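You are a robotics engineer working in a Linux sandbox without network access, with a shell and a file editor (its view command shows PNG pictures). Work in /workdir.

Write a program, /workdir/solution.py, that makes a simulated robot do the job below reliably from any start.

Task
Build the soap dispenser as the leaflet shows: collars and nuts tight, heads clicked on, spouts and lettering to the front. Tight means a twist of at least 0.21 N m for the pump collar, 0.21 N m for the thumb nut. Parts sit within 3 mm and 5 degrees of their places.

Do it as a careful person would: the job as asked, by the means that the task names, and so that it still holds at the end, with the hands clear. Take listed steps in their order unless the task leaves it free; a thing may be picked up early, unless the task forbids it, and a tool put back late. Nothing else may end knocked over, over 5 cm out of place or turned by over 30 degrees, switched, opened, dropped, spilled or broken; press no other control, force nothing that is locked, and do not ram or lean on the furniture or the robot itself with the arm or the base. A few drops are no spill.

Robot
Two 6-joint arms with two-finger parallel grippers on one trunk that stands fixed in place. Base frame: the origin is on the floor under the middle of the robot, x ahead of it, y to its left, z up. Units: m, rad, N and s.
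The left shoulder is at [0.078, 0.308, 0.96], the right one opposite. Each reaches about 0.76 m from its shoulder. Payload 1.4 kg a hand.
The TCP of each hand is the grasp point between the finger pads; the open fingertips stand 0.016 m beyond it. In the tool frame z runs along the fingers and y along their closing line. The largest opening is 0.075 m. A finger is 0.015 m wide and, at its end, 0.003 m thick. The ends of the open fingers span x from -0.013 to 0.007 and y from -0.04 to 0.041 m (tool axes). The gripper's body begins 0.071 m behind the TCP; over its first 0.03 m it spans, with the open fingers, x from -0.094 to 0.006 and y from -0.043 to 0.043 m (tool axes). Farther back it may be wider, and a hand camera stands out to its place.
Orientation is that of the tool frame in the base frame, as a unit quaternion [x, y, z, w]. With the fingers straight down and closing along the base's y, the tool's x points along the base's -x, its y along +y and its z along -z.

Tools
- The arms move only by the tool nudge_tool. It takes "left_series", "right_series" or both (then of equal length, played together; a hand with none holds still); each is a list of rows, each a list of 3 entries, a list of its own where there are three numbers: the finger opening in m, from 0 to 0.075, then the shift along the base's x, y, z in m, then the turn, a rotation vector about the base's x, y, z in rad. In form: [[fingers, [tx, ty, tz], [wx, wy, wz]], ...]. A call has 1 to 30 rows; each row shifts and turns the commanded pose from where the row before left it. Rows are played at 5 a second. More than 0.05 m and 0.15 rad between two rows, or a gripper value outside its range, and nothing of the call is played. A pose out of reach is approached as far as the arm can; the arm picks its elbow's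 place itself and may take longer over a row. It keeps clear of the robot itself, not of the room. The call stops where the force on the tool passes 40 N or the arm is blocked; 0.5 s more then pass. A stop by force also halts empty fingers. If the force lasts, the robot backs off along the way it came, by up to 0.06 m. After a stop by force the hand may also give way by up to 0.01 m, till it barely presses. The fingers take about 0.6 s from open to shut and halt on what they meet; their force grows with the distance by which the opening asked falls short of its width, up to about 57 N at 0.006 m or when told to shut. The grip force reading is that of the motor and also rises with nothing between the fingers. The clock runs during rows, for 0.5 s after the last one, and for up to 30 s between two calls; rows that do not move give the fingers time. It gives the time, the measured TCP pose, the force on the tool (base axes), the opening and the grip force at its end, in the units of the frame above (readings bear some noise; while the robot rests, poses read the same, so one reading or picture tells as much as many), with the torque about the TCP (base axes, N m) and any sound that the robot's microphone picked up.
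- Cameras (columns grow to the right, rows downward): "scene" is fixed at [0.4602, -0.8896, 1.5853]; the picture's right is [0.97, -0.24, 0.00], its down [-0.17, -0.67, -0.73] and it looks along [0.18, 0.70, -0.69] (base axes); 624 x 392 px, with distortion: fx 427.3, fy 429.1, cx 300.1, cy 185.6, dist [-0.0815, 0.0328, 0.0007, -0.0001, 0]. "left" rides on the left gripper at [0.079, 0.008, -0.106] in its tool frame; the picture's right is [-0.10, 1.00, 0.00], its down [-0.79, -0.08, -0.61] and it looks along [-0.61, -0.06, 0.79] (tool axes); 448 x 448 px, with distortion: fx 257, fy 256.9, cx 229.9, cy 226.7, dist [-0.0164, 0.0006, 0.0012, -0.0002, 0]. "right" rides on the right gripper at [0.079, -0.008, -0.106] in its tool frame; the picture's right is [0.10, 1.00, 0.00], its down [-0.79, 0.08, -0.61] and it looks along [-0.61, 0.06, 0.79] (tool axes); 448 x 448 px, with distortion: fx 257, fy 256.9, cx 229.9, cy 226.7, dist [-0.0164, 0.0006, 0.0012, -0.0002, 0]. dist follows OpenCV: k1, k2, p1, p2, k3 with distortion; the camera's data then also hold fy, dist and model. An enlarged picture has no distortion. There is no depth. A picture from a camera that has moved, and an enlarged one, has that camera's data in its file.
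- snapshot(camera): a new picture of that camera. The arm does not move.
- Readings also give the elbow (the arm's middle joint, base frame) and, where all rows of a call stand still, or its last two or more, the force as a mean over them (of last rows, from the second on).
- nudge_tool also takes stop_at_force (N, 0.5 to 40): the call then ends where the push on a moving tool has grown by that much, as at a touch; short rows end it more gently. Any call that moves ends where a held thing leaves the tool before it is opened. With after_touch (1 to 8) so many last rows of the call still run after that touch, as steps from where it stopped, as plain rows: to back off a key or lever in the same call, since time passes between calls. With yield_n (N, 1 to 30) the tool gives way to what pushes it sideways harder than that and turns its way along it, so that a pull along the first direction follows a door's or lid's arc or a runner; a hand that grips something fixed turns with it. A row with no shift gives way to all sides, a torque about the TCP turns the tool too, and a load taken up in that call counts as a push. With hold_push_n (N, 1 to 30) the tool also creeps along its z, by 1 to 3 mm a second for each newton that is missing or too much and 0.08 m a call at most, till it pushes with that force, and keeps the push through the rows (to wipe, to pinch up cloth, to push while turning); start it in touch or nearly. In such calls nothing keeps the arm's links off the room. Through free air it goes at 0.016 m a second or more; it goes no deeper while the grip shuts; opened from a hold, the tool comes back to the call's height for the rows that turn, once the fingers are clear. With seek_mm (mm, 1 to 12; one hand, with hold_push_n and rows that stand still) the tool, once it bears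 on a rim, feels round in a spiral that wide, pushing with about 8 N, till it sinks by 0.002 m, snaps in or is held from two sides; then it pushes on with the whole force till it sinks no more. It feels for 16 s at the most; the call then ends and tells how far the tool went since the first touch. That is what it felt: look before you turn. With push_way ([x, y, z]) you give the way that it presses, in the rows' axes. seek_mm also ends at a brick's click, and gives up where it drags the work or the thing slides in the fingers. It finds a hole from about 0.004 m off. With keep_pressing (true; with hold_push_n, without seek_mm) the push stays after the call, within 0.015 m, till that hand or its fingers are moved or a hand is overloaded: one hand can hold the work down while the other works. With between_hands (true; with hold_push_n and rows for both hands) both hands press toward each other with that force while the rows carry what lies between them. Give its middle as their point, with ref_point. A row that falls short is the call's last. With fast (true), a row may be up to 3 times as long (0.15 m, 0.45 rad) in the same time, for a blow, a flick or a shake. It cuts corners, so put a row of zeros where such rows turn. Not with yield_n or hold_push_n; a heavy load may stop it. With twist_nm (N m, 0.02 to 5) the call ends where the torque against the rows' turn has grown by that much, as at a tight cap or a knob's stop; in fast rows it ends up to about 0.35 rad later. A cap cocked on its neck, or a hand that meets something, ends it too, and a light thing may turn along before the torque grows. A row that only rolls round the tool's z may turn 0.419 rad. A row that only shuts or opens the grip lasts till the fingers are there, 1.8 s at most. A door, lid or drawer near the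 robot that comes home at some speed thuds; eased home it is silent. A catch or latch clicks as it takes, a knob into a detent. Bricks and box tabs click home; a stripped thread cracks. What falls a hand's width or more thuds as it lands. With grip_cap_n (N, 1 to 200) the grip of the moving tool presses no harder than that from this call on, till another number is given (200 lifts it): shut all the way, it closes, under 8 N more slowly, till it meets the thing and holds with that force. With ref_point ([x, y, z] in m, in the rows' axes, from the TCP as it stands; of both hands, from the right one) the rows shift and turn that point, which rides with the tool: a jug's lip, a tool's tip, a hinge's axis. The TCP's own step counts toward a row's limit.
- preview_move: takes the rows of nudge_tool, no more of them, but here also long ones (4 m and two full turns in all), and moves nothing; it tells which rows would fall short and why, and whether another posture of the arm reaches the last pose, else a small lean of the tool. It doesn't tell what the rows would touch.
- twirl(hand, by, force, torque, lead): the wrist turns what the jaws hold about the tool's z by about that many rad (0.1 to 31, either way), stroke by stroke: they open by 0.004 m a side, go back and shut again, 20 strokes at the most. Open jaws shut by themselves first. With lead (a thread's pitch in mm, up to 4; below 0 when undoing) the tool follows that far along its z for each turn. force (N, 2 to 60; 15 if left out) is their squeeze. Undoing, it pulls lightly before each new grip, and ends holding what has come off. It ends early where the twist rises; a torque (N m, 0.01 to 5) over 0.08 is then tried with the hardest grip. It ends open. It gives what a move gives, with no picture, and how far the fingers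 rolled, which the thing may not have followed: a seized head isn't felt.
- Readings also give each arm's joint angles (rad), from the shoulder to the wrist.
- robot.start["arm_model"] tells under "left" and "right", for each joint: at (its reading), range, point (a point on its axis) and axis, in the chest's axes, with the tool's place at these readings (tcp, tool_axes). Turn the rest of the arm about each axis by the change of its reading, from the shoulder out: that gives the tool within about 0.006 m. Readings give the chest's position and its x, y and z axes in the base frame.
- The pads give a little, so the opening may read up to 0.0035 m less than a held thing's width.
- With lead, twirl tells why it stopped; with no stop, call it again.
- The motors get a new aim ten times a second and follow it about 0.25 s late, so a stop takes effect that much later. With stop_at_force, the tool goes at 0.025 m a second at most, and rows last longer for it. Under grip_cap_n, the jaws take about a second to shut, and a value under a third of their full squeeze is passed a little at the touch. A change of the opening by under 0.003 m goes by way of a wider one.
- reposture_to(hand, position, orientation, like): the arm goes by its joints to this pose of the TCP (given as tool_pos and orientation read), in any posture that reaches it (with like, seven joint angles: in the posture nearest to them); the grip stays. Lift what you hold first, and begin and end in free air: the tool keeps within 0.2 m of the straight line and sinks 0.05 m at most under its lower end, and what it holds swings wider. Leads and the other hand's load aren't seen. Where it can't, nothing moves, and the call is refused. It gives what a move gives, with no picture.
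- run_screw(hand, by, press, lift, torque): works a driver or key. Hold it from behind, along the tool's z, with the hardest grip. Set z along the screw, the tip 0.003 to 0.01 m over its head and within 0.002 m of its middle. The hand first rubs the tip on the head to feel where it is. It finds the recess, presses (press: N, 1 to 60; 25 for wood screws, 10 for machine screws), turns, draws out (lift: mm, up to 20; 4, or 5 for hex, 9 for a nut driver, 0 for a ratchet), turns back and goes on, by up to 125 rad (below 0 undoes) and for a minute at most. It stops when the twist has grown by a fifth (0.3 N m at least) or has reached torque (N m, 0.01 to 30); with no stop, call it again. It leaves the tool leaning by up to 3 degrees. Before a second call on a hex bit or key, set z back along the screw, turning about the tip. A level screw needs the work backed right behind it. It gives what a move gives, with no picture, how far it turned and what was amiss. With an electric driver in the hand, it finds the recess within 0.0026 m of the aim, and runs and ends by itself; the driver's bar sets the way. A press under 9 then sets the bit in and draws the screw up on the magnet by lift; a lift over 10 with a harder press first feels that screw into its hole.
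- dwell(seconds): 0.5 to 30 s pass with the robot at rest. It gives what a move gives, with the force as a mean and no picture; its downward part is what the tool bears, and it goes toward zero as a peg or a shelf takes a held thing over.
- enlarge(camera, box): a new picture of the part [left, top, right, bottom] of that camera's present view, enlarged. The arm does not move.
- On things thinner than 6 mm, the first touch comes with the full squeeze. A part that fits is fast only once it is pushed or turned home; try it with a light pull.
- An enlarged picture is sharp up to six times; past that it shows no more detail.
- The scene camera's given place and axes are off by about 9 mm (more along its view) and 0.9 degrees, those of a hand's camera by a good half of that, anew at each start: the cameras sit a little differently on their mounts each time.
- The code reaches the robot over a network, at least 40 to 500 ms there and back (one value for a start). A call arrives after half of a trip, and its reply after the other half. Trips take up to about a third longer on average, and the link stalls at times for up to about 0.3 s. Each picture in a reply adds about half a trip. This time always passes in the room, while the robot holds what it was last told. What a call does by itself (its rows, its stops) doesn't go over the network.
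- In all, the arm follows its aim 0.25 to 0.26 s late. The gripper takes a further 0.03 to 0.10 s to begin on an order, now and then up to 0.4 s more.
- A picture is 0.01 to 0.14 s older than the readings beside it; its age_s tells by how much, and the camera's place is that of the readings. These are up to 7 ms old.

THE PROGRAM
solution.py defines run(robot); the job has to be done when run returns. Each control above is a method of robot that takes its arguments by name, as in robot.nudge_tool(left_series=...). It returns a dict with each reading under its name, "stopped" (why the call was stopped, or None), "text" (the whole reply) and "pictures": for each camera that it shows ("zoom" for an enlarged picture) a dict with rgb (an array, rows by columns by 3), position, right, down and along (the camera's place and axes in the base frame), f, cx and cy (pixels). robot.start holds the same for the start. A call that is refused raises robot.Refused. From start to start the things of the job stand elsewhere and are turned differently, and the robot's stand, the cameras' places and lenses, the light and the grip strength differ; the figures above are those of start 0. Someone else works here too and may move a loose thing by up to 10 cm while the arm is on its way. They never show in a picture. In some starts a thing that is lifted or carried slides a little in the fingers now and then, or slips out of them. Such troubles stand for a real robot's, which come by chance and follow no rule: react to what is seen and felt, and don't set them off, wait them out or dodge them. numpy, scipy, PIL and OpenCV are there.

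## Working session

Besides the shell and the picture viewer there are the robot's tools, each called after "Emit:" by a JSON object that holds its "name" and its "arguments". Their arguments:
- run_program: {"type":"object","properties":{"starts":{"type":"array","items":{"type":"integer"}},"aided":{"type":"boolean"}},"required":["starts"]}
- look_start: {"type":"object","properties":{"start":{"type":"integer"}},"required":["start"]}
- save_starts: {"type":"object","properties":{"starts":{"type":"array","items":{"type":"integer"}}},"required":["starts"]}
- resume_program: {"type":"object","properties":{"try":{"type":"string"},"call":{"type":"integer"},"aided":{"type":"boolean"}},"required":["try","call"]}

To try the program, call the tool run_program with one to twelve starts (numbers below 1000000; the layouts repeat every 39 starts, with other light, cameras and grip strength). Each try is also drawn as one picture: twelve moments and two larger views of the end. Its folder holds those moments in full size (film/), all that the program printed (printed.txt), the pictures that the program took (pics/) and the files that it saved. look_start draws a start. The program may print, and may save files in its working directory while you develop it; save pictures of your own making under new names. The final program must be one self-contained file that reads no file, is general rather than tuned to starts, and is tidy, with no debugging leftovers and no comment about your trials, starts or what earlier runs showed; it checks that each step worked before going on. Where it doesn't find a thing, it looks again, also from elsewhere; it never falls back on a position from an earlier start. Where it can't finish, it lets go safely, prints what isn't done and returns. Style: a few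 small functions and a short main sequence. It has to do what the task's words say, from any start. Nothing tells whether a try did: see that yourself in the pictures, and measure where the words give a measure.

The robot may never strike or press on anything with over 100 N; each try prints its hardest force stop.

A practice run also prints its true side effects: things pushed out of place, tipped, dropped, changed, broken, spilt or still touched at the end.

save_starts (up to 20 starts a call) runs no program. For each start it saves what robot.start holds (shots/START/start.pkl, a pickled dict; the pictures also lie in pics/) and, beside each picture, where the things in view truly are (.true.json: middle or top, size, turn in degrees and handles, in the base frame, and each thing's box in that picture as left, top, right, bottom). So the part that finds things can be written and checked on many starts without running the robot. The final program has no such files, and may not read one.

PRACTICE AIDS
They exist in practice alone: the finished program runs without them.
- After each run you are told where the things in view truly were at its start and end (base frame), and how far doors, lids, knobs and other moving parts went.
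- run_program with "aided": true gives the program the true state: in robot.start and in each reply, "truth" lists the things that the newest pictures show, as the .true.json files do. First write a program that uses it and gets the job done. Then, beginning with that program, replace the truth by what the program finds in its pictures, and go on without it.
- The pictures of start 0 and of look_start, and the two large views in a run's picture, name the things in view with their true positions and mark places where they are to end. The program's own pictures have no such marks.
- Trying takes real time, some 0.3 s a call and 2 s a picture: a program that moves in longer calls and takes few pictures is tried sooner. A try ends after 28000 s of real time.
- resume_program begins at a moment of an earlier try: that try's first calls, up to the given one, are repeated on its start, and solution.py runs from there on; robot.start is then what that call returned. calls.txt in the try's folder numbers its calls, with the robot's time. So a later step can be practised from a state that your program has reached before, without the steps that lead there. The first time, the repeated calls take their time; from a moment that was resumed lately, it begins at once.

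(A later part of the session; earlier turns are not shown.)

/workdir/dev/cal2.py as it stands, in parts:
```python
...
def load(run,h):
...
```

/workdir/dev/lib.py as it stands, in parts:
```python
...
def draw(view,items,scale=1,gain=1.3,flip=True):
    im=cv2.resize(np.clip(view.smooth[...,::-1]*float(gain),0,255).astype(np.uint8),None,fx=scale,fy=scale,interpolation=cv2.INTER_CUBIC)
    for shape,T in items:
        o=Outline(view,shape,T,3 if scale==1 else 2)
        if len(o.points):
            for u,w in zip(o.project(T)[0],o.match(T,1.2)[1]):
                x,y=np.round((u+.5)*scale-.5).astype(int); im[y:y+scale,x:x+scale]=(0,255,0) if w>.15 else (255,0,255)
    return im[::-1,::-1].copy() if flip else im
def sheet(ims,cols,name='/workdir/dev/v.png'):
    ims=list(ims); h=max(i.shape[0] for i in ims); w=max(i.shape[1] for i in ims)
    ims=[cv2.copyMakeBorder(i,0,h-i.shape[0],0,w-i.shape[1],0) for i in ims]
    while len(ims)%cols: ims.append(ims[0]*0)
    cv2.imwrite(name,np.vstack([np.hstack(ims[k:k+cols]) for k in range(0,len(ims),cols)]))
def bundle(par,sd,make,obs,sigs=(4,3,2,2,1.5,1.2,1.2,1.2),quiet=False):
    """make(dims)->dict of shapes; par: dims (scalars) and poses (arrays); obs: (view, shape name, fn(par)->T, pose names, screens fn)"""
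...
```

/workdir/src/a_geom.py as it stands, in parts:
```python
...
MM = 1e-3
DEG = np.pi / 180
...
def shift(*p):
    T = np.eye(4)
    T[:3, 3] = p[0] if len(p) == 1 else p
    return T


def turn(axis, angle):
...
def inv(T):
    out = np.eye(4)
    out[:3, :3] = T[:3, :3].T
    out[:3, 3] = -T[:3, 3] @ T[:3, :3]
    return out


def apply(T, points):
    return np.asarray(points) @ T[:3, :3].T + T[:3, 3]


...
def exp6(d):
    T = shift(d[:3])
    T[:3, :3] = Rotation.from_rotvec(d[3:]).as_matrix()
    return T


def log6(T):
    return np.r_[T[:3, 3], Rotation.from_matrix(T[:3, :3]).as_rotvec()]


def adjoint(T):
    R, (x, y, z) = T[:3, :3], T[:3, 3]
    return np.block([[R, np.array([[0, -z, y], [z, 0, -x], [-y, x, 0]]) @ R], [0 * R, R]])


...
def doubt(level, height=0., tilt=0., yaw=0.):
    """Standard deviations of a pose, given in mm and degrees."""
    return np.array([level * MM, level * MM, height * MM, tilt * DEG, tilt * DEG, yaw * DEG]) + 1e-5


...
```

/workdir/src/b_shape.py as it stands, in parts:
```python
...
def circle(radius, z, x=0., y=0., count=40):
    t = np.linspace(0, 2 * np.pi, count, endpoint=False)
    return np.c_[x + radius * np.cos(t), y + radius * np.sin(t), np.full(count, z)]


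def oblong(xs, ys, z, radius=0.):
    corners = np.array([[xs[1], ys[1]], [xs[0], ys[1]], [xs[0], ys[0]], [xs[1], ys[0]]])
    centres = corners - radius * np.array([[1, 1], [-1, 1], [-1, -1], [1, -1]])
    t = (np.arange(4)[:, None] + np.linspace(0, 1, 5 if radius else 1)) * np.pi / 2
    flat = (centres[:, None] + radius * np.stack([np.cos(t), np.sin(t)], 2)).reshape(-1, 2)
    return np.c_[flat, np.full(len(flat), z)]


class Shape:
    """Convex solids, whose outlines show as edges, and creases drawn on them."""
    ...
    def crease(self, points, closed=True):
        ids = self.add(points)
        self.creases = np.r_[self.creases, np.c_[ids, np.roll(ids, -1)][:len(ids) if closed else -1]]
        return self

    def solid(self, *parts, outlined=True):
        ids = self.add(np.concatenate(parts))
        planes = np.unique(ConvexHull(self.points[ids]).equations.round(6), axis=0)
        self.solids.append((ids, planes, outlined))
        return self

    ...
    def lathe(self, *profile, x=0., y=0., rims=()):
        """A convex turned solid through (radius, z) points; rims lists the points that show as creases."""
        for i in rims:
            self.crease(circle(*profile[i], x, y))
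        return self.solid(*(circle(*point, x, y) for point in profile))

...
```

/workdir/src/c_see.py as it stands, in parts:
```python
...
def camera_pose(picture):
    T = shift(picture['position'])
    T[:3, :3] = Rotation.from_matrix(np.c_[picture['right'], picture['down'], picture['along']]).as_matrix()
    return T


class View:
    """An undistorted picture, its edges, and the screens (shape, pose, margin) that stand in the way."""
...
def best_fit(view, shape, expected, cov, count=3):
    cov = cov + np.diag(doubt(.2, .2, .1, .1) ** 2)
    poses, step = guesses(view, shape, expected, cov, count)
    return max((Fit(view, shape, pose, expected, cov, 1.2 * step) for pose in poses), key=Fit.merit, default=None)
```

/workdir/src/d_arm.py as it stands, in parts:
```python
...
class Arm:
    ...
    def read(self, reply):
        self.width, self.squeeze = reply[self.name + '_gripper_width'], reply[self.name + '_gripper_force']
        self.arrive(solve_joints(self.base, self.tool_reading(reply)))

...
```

View /workdir/dev/v.png

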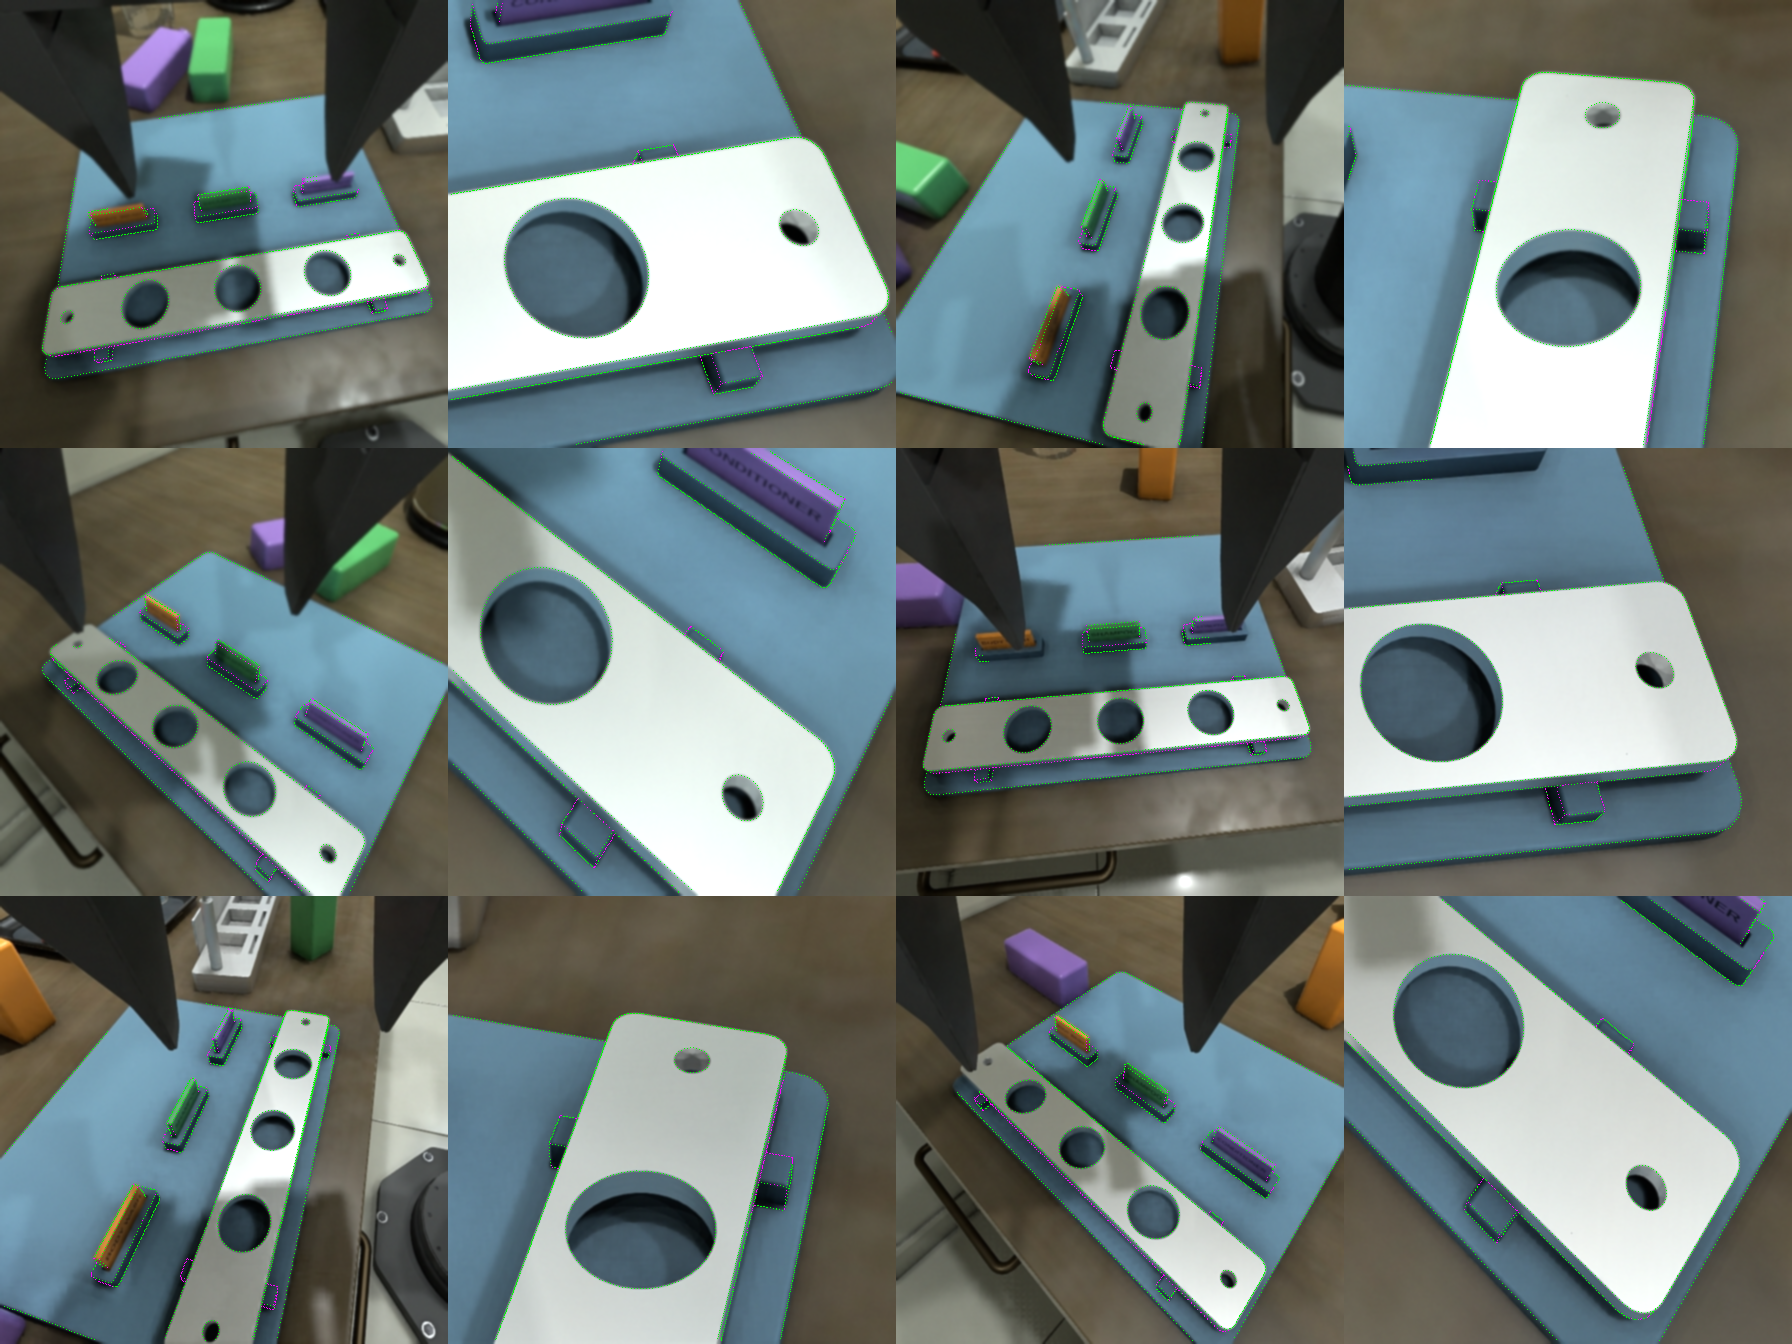

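```bash
cd /workdir
cat > dev/met4.py <<'E'
__name__='x'; exec(open('/workdir/dev/met1.py').read())
D=dict(bx=21,by=24,h=110,f=3.5,nr=12,nt=124,ni=9)
def make(p):
    s=Shape(); f=p['f']; xs=lambda d:(-p['bx']+d,p['bx']-d); ys=lambda d:(-p['by']+d,p['by']-d)
    rings=[]
    for t in(0,30,60,90):
        d=f*(1-np.sin(t*DEG)); z=f*(1-np.cos(t*DEG))
        rings+=[oblong(xs(d),ys(d),zz,max(f-d,.01)) for zz in(z,p['h']-z)]
    s.solid(*rings).lathe((p['nr'],p['h']),(p['nr'],p['nt'])).crease(circle(p['ni'],p['nt']))
    return {'m':s}
S=make(D)['m']; par=dict(D); sd={k:1.5 for k in D if k not in('nt',)}; obs=[]; g=0
def truthpose(t):
    best=[]
    for roll in(0,90):
      for sg in (1,-1):
        yield shift(*t['centre'])@turn(Z,t['yaw']*DEG)@turn(Y if roll==0 else X,sg*t['tilt']*DEG)@(turn(Z,np.pi/2))@shift(0,0,-.062)
ims=[]
items=[]
for run in('010_start12','010_start11'):
    L,T=pickle.load(open(f'/workdir/runs/{run}/log.pkl','rb'))
    items+=[(e,e['t']) for e in L if e['tag']=='bottle']
L=pickle.load(open('/workdir/runs/005_start12/log.pkl','rb')); T=pickle.load(open(f'/workdir/runs/010_start12/log.pkl','rb'))[1]
items+=[(L[i],[t for t in T if t['name']=='body wash refill'][0]) for i in range(48,52)]
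for e,t in items:
    v=View(e['pic']); fs=[]
    for W in truthpose(t):
        T0=inv(camera_pose(e['pic']))@W; A=adjoint(inv(T0)); cov=A@np.diag(doubt(6,6,3,3)**2)@A.T+np.diag(doubt(2,2,1,2)**2)
        f=best_fit(v,S,T0,cov,4); fs.append(f)
    print(t['name'],t['yaw'],t['tilt'],['%.2f'%f.score for f in fs if f])
    f=max((f for f in fs if f),key=lambda f:f.score)
    if f.score<.4: ims.append(draw(v,[(S,f.pose)])); continue
    par['g%d'%g]=np.zeros(6); sd['g%d'%g]=np.array([.01]*3+[.05]*3)
    obs.append((v,'m',lambda q,A=f.pose,g=g:A@exp6(q['g%d'%g]),['g%d'%g],None)); g+=1
par=bundle(par,sd,make,obs,sigs=(3,2,1.5,1.2,1.2)); S=make(par)['m']
sheet([draw(o[0],[(S,o[2](par))]) for o in obs]+ims,4)
E
time python3 dev/met4.py
```

```text
shampoo refill -10.0 90 ['0.49', '0.37', '0.23', '0.20']
shampoo refill -10.0 90 ['0.41', '0.30', '0.10', '0.11']
conditioner refill -122.0 90 ['0.09', '0.17', '0.40', '0.48']
conditioner refill -122.0 90 ['0.25', '0.26', '0.35', '0.36']
conditioner refill -122.0 90 ['0.18', '0.15', '0.36', '0.51']
conditioner refill -91.0 90 ['0.54', '0.58', '0.36', '0.33']
conditioner refill -91.0 90 ['0.39', '0.53', '0.21', '0.30']
conditioner refill -91.0 90 ['0.50', '0.47', '0.11', '0.16']
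body wash refill 15.0 0 ['0.42', '0.42', '0.42', '0.42']
body wash refill 15.0 0 ['0.41', '0.41', '0.41', '0.41']
body wash refill 15.0 0 ['0.33', '0.33', '0.33', '0.33']
body wash refill 15.0 0 ['0.28', '0.28', '0.28', '0.28']
score 0.53 bx=21.16(0.09) by=24.18(0.07) h=108.48(0.13) f=5.27(0.18) nr=11.17(0.08) ni=8.56(0.05)
real	0m20.153s
user	0m20.169s
sys	0m1.124s
```

View /workdir/dev/v.png

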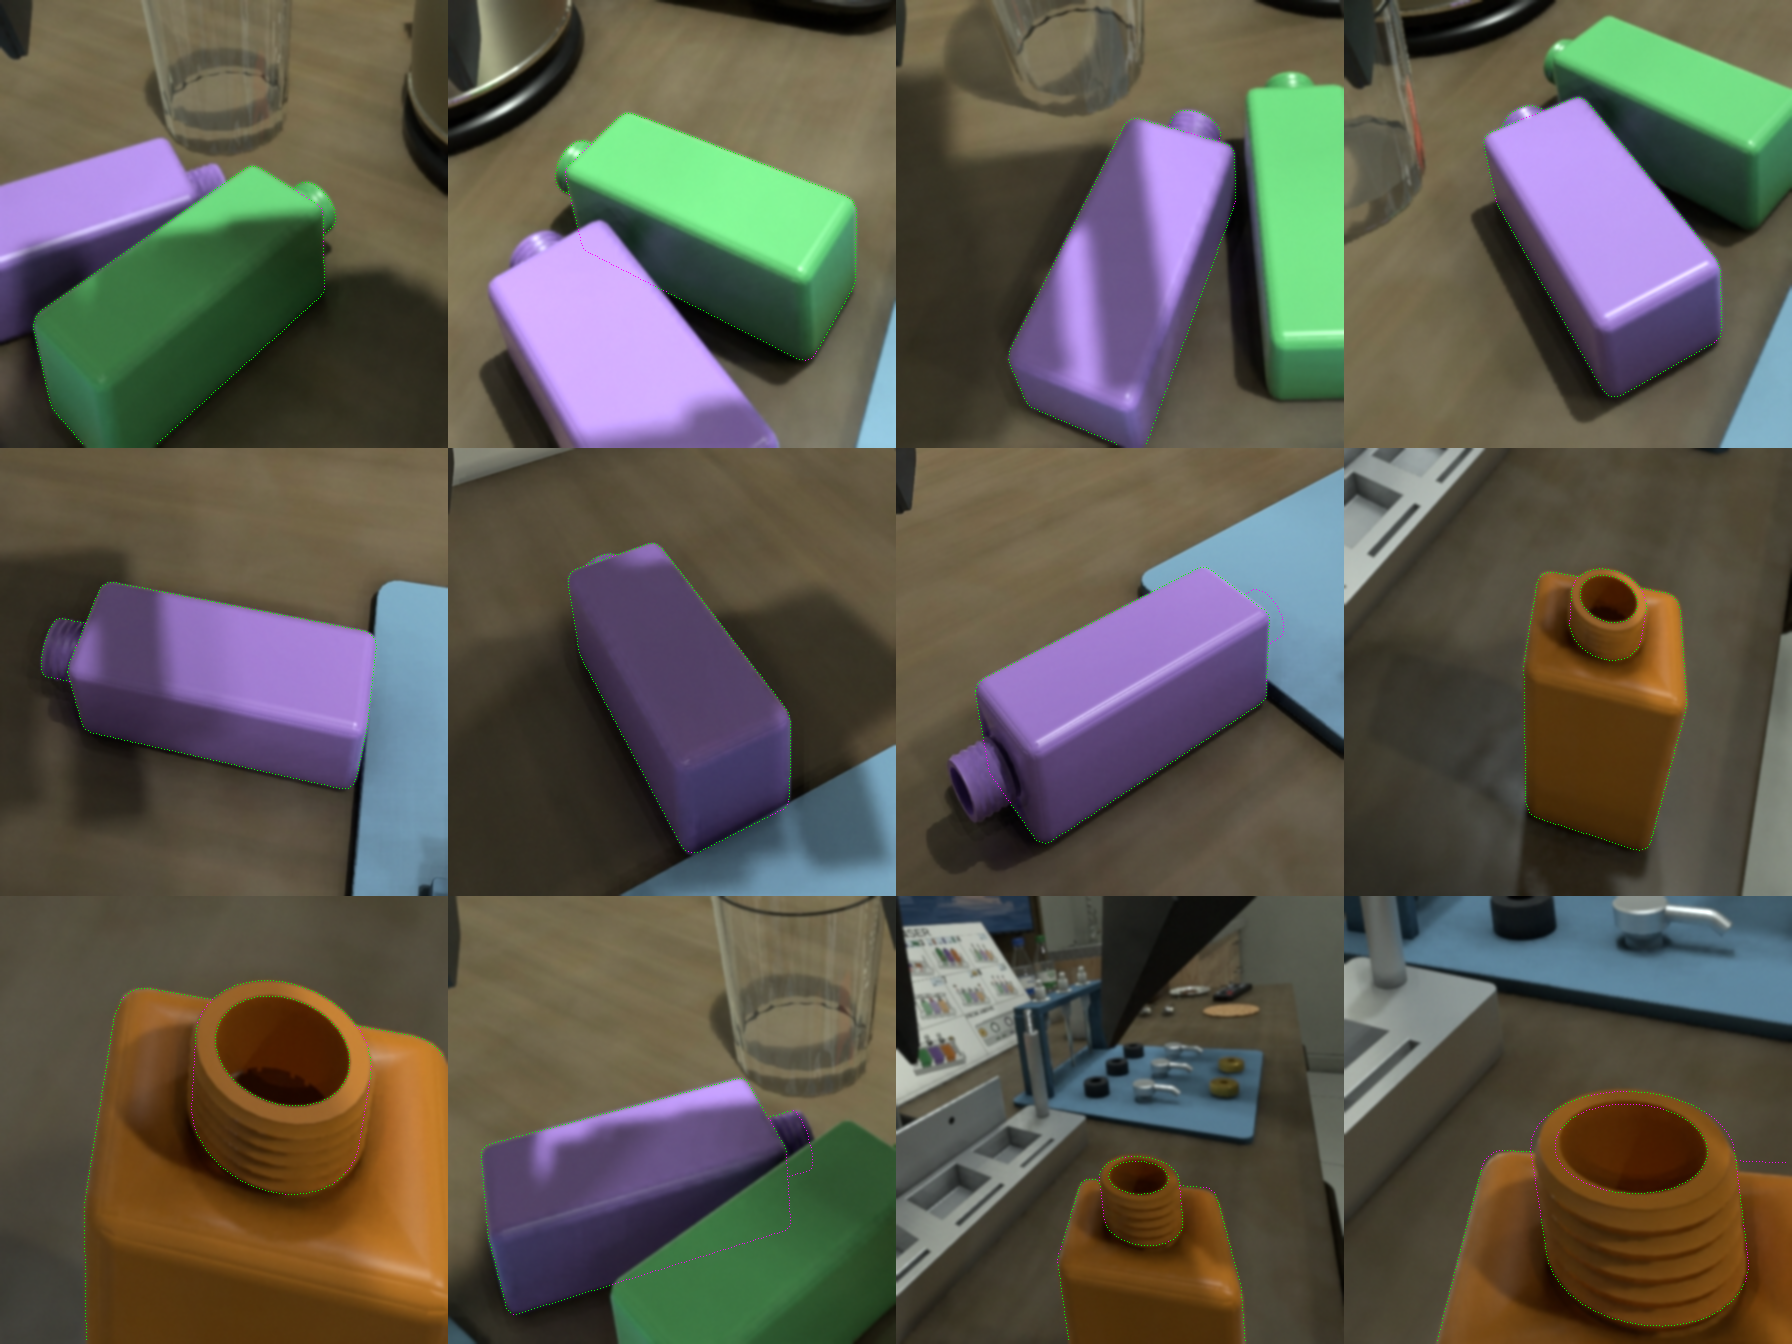

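```bash
cd /workdir
cat > dev/t.py <<'E'
exec(open('/workdir/dev/lib.py').read())
ims=[]
for run in('010_start12','010_start11'):
    L,T=pickle.load(open(f'/workdir/runs/{run}/log.pkl','rb'))
    for e in L[:6]:
        im=(255*(e['pic']['rgb'][::-1,::-1,::-1]/255.)**.55).astype(np.uint8); ims.append(cv2.resize(im,None,fx=1.35,fy=1.35,interpolation=cv2.INTER_CUBIC)); print(e['width'],e['pic']['f'])
sheet(ims[:9],3)
E
python3 dev/t.py; cat dev/fing.py
```

```text
0.0749 474.0
0.0396 660.7
0.0152 917.2
0.075 474.0
0.0402 660.7
0.0149 917.2
0.0752 473.8
0.0399 660.7
0.0149 917.2
0.0752 475.2
0.0401 662.6
0.015 919.0
from bun import *
from cal2 import mount,load,solve
np.set_printoptions(precision=2)
def fingers(w,a):
    s=Shape()
    for k in(-1,1):
        y=k*w*500
        s.path([[a[3],y,a[4]],[a[1],y,a[2]],[a[0],y,16],[7,y,16],[7,y+k*a[5],16],[a[6],y+k*a[7],-15],[a[8],y+k*a[9],-36]])
    return s
par=dict(a=[-8,-40,-12,-75,-38,2.5,7,13,7,24]); sd=dict(a=np.array([3,.01,8,.01,8,2,5,5,5,5])); obs=[]
for run in('006_start18','006_start10','006_start6'):
    L=pickle.load(open(f'/workdir/runs/{run}/log.pkl','rb'))
    for h in('left','right'):
        B,O,M=load(run,h); p,E=solve(h,B,O,M,['off','mount','B','flex','lash'],False); nm=run[-2:]+h; print(nm,len(O),p['mount']*1e3,log6(inv(mount(h))@M)*1e3)
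        Mc=M@exp6(p['mount']); par[nm]=np.zeros(6); sd[nm]=np.array([.002]*3+[.006]*3)
        for e in L[1:]:
            if e['tag']=='finger' and e['cam']==h and e['read'][h+'_gripper_width']>.01:
                obs.append((View(e['pic']),lambda p,w=e['read'][h+'_gripper_width'],Mc=Mc,nm=nm:(fingers(w,p['a']),inv(Mc)@exp6(p[nm])),(),['a',nm]))
par,e=bundle(par,sd,obs,sigs=(6,5,4,3,3,2,2,1.5,1.2,1.2,1.2))
for k in par: print(k,par[k]*(1 if k=='a' else 1e3),e[k]*(1 if k=='a' else 1e3))
sheet([draw(v,[fn(par)],scale=2,gain=2)[200:600,100:800] for v,fn,_,_ in obs[:18:2]],3)
```

View /workdir/dev/v.png

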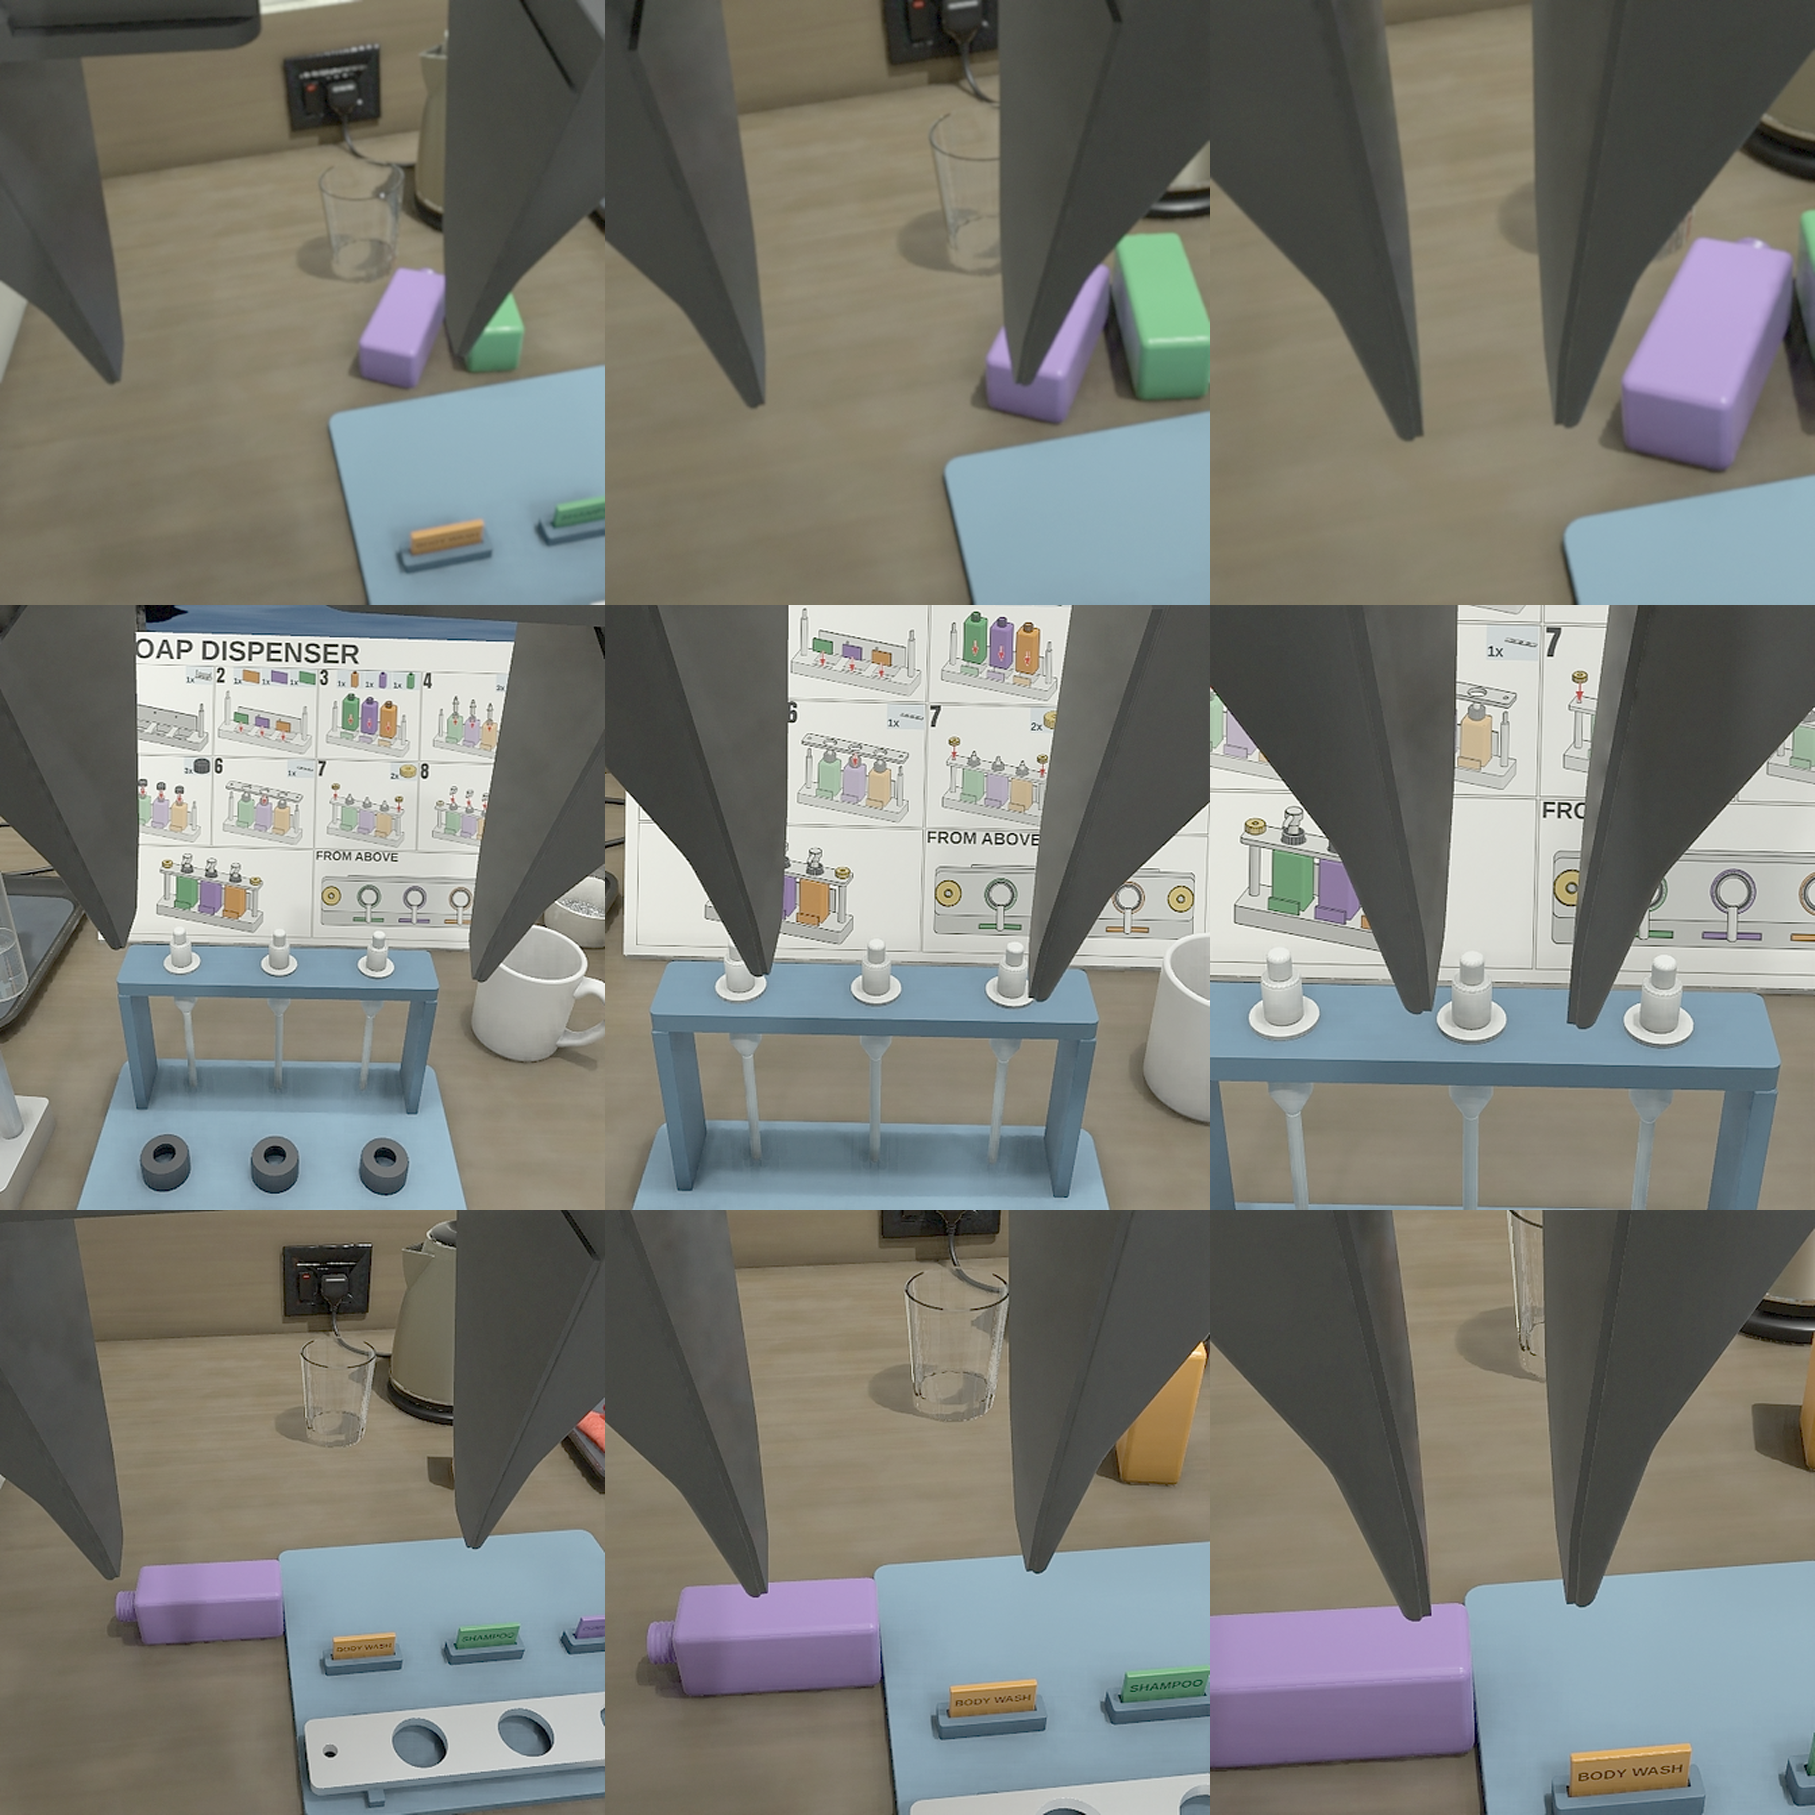

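```bash
cd /workdir; cat > dev/met5.py <<'E'
exec(open('/workdir/dev/lib.py').read())
from scipy.optimize import least_squares
Ls={r:pickle.load(open(f'/workdir/runs/{r}/log.pkl','rb'))[0] for r in('010_start12','010_start11','010_start1')}
L=Ls['010_start12']
pts={ 'far':[(718,0),(1001,0),(1389,0),(1532,0)],'k2':[(745,200),(999,180),(1404,195),(1534,180)],'k1':[(764,335),(1002,310),(1420,340),(1542,330)],
'ti':[(765,404),(1013,382),(1422,437),(1556,425)],'to':[(750,404),(1030,383),(1402,438),(1578,425)],'ok':[(680,305),(1085,280),(1330,297),(1640,275)]}
for k,v in pts.items():
    def res(p):
        out=[]
        for i,(x,y) in enumerate(v):
            e=L[1+i//2]; u=np.array([447-(x-605*(1+i//2))/1.35,447-y/1.35]); s=1 if i%2==0 else -1
            P=apply(inv(e['mount']),[p[0]*MM,s*(p[1]*MM+e['width']/2),p[2]*MM]); out+=list(P[:2]/P[2]*e['pic']['f']+[e['pic']['cx'],e['pic']['cy']]-u-[p[3]*e['pic']['f']/P[2]*MM,0])
        return out
    r=least_squares(res,[0,0,0,0]); print(k,r.x,r.fun)
for r in Ls: print([log6(inv(Ls[r][i]['mount']))*1e3 for i in(0,3)])
E
python3 dev/met5.py
```

```text
far [-19.13  -0.62 -30.3   -3.49] [ -4.85 -47.26  -4.16 -34.54   3.04  26.31   3.45  32.73]
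k2 [-12.45  -0.45  -6.91  -3.59] [ -1.45 -13.45  -1.56 -14.83   1.23  12.28   0.94   8.07]
k1 [-3.53 -0.48 10.76 -3.26] [-0.23  0.92 -0.6  -3.6   0.3   1.07  0.29  0.83]
ti [ 5.9   0.18 16.82 -3.21] [-0.23 -0.25 -0.31 -1.11  0.22  0.76  0.17  0.21]
to [ 6.73  2.49 15.58 -3.1 ] [-0.13 -1.55  0.03  0.32 -0.02 -0.21  0.09  1.11]
ok [  7.21   7.41 -11.95  -3.24] [-1.65 -1.06 -1.39  3.51  1.03 -1.54  1.17 -0.17]
[array([    0.58,    -1.61,   133.42,   494.81,   547.2 , -1601.74]), array([   -0.2 ,    -2.09,   133.42,   533.65,   482.16, -1415.65])]
[array([    0.78,    -2.69,   133.37,   498.17,   547.52, -1601.58]), array([   -0.09,    -2.35,   133.75,   534.73,   483.51, -1414.81])]
[array([   -0.42,    -1.27,   133.64,   495.33,   548.69, -1600.54]), array([    0.36,    -2.53,   133.41,   532.05,   486.2 , -1416.15])]
```

```bash
cd /workdir; cat > dev/met6.py <<'E'
exec(open('/workdir/dev/lib.py').read())
Ls={r:pickle.load(open(f'/workdir/runs/{r}/log.pkl','rb'))[0] for r in('010_start12','010_start11','010_start1')}
P0=np.array([(-45,-.5,-50),(-12.5,-.45,-7),(-3.5,-.45,10.8),(5.9,.2,16.5),(6.7,2.5,15.6),(7.2,7.4,-12),(7.2,17.5,-33)])
names=[f'{c}{i}' for i in range(7) for c in'xyz']; D=dict(zip(names,P0.ravel()))
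def fing(p,w):
    s=Shape(); P=np.array([p[n] for n in names],float).reshape(-1,3)
    for k in(-1,1): s.crease((P+[0,w*500,0])*[1,k,1],closed=False)
    return s
W=sorted({e['width'] for L in Ls.values() for e in L[:6]})
def make(p): return {w:fing(p,w) for w in W}
par=dict(D); sd={k:2. for k in D}; sd['z0']=sd['z6']=.01; sd['x0']=8; obs=[]; S=make(par)
for r,L in Ls.items():
    for j in(0,3):
        g=r[-2:]+str(j); e=L[j+2]; f=best_fit(View(e['pic']),S[e['width']],inv(e['mount']),np.diag(doubt(4,4,.3,.3)**2),5); e=L[j+1]
        f=best_fit(View(e['pic']),S[e['width']],f.pose,np.diag(doubt(2,2,.3,.3)**2),5)
        par[g]=np.zeros(6); sd[g]=np.array([.004]*3+[.008]*3); print(g,f.score,log6(e['mount']@f.pose)*1e3)
        for e in L[j:j+3]: obs.append((View(e['pic']),e['width'],lambda q,A=f.pose,g=g:A@exp6(q[g]),[g],None,e['mount']))
par=bundle(par,sd,make,[o[:5] for o in obs],sigs=(8,6,5,4,3,2,1.5,1.2,1.2),quiet=True); S=make(par)
print(np.array([par[n] for n in names]).reshape(-1,3))
E_=np.array([log6(o[5]@o[2](par))*1e3 for o in obs[::3]]); print(E_,E_.mean(0))
sheet([draw(o[0],[(S[o[1]],o[2](par))],gain=2) for o in obs[:12]],4)
E
python3 dev/met6.py
```

```text
120 0.4121084256519878 [-0.08  3.21  0.64 -2.16 23.09 -7.1 ]
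123 0.45689531079900286 [ 0.64  0.74 -3.57 -1.01 29.85 23.36]
110 0.41712688165282497 [-0.62  2.07 -4.62  2.57 29.54 -7.34]
113 0.357161838925752 [ 5.72  1.15 -5.17  5.48 35.36 22.98]
t10 0.31905260389543794 [  5.38  -2.03  -2.34  -5.66  23.78 -33.46]
t13 0.41674815431169204 [-3.09 -5.32 -3.46 -1.78 25.28 21.32]
[[-57.39   2.91 -50.  ]
 [-16.23   0.11  -1.65]
 [ -3.56  -0.    12.76]
 [  6.6    0.11  13.76]
 [  6.93   2.79  14.87]
 [  7.97   7.77 -13.7 ]
 [  8.5   15.83 -33.  ]]
[[ -1.53   3.22   2.88   0.35  19.94   2.95]
 [ -0.32   0.69  -2.09  -6.11  31.68   2.65]
 [ -1.67   2.12  -2.77   5.42  27.14   4.21]
 [  4.86   1.19  -4.02  -3.56  31.87   9.7 ]
 [  4.28  -2.08  -0.9   -1.25  30.56 -15.04]
 [ -3.67  -5.29  -2.11  -1.14  28.56  16.89]] [ 0.33 -0.03 -1.5  -1.05 28.29  3.56]
```

View /workdir/dev/v.png

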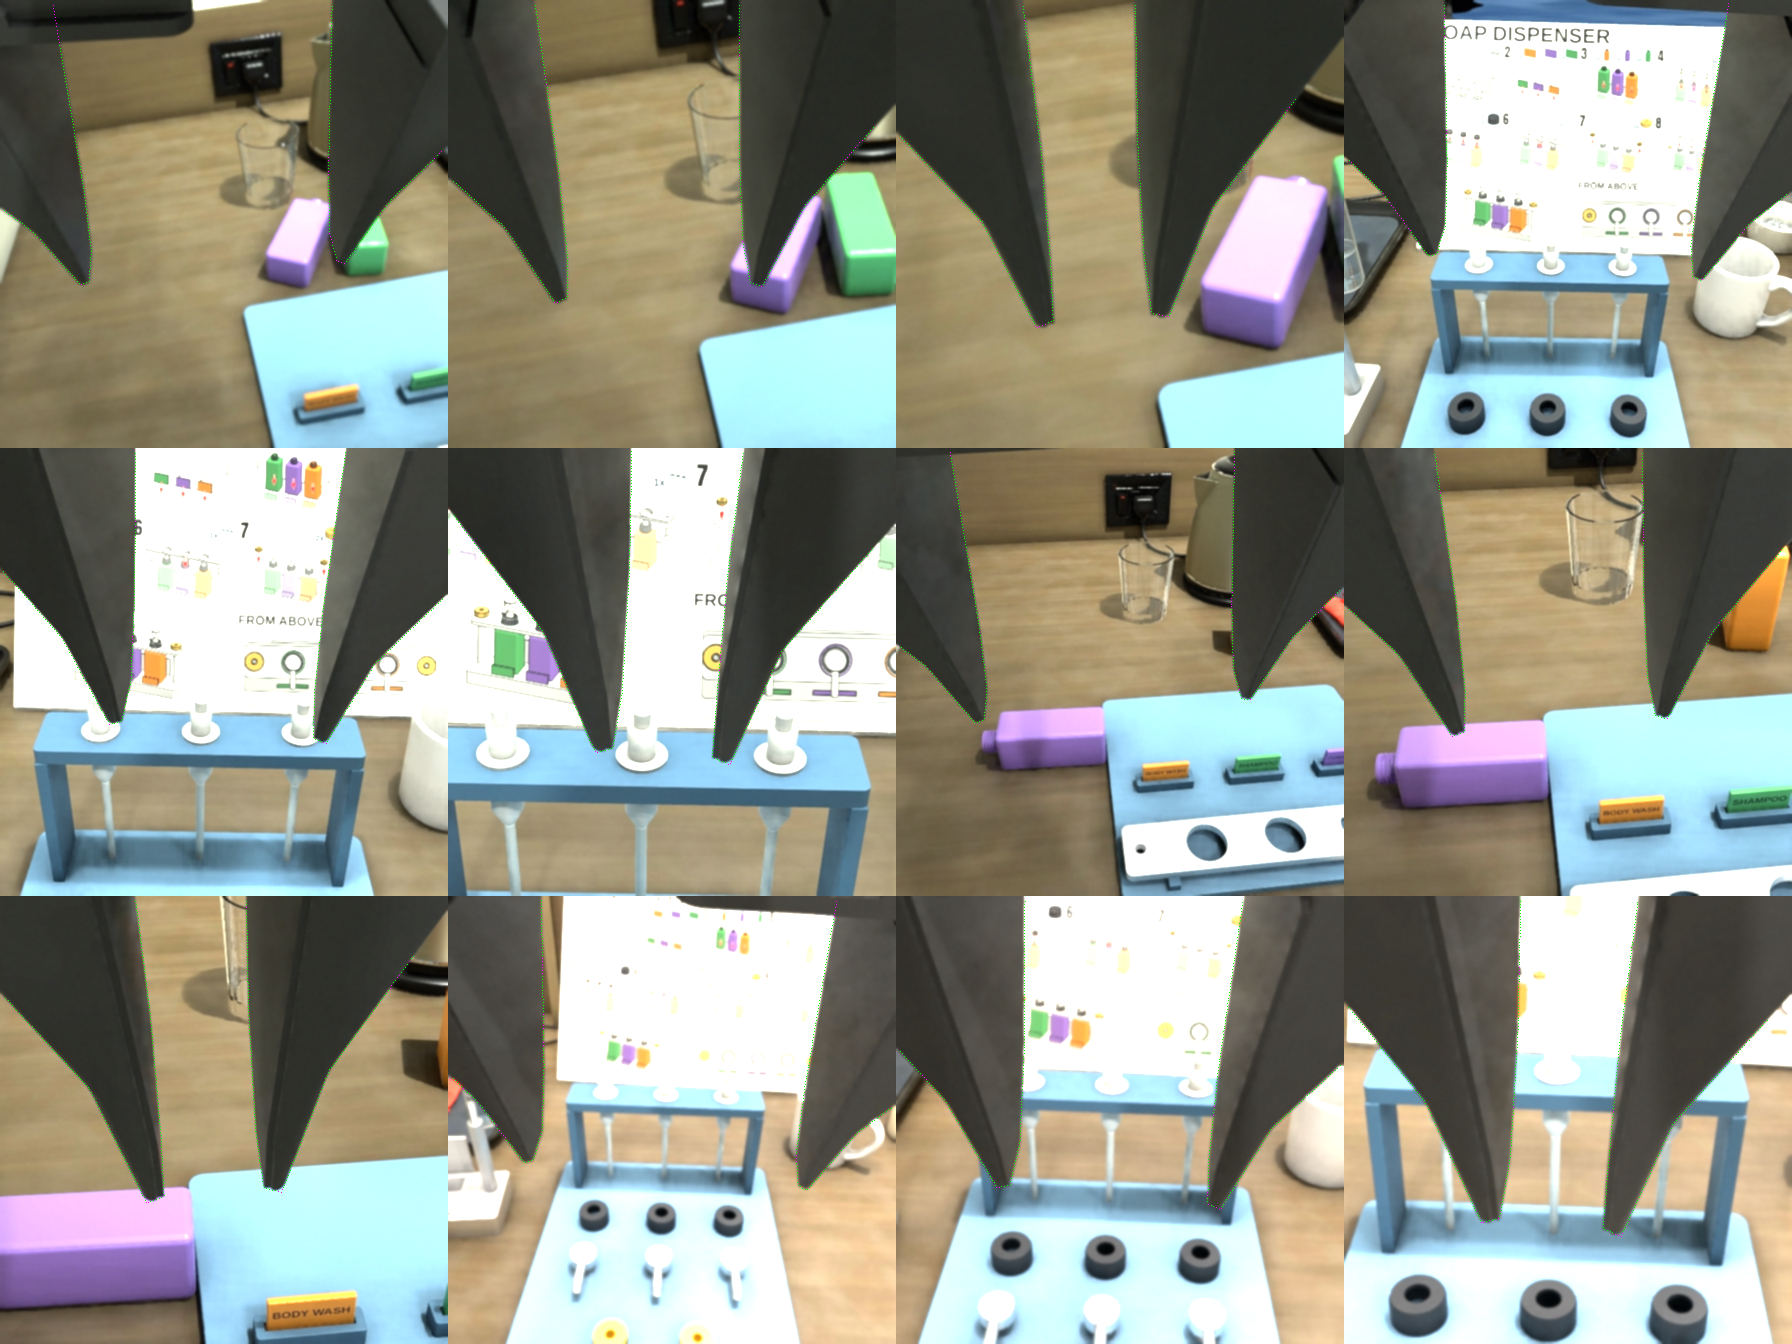

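```bash
cd /workdir; cat > dev/met7.py <<'E'
exec(open('/workdir/dev/lib.py').read())
P=np.array([[-57.39,2.91,-50],[-16.23,.11,-1.65],[-3.56,0,12.76],[6.6,.11,13.76],[6.93,2.79,14.87],[7.97,7.77,-13.7],[8.5,15.83,-33]])
P=apply(exp6(np.array([.33,0,-1.5,0,.0283,0])),P); print(P)
def fing(w):
    s=Shape()
    for k in(-1,1): s.crease((P+[0,w*500,0])*[1,k,1],closed=False)
    return s
E_=[]
for s in range(20):
    st=pickle.load(open(f'/workdir/shots/{s}/start.pkl','rb'))
    for h in('left','right'):
        p=dict(st['pictures'][h]); K=np.array([[p['f'],0,p['cx']],[0,p['fy'],p['cy']],[0,0,1]]); K2=K.copy(); K2[1,1]=p['f']; K2[:2]*=2
        p['rgb']=cv2.remap(p['rgb'],*cv2.initUndistortRectifyMap(K,np.array(p['dist']),None,K2,(896,896),cv2.CV_32FC1),cv2.INTER_CUBIC); p['f']*=2; p['cx']*=2; p['cy']*=2
        T=shift(st[h+'_tool_pos']); T[:3,:3]=Rotation.from_quat(st[h+'_orientation']).as_matrix(); M=inv(T)@camera_pose(p)
        f=best_fit(View(p),fing(st[h+'_gripper_width']),inv(M),np.diag(doubt(4,4,.5,.5)**2),4)
        E_.append(np.r_[log6(M@f.pose)*1e3,f.score])
E_=np.array(E_); print(E_[:12]); g=E_[:,6]>.25; print(g.sum(),E_[g].mean(0),E_[g].std(0)); print(E_[::2].mean(0),E_[1::2].mean(0))
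E
python3 dev/met7.py
```

```text
[[-58.45   2.91 -49.86]
 [-15.94   0.11  -2.69]
 [ -2.87   0.    11.36]
 [  7.32   0.11  12.07]
 [  7.68   2.79  13.17]
 [  7.91   7.77 -15.42]
 [  7.89  15.83 -34.73]]
[[  1.23   2.21   7.15  -4.27  -5.54   7.3    0.36]
 [ -4.9   -0.3    9.91   7.35   0.23  -1.13   0.41]
 [  4.05  -2.2    0.73  -0.75   1.56 -13.65   0.55]
 [ -4.06  -5.42  -0.51  -0.56   1.09  16.95   0.53]
 [  0.4    2.04   3.43   2.98  -5.68  -0.33   0.44]
 [ -8.24  -1.75  -1.39   6.59  -2.5   -7.93   0.45]
 [ -3.67   0.18   6.26   2.    -7.43   1.14   0.45]
 [  2.12   3.36  -2.72   8.14  -5.7    4.07   0.44]
 [ -7.97  -5.26  11.79  -3.46  -3.99   3.71   0.42]
 [ -1.4   -1.48  -3.99   9.71  -2.05   4.44   0.46]
 [ -5.79   0.06  11.51  -0.89  -0.21  -0.39   0.43]
 [ -7.15   4.33   6.95   0.91  -4.89   2.6    0.47]]
39 [-1.74 -0.33  2.52  2.32 -2.77  2.48  0.46] [4.21 3.27 4.31 4.46 4.57 5.4  0.06]
[-1.4  -0.02  3.98  1.61 -3.91  1.    0.43] [-2.29 -0.48  1.04  2.69 -2.14  3.79  0.47]
```

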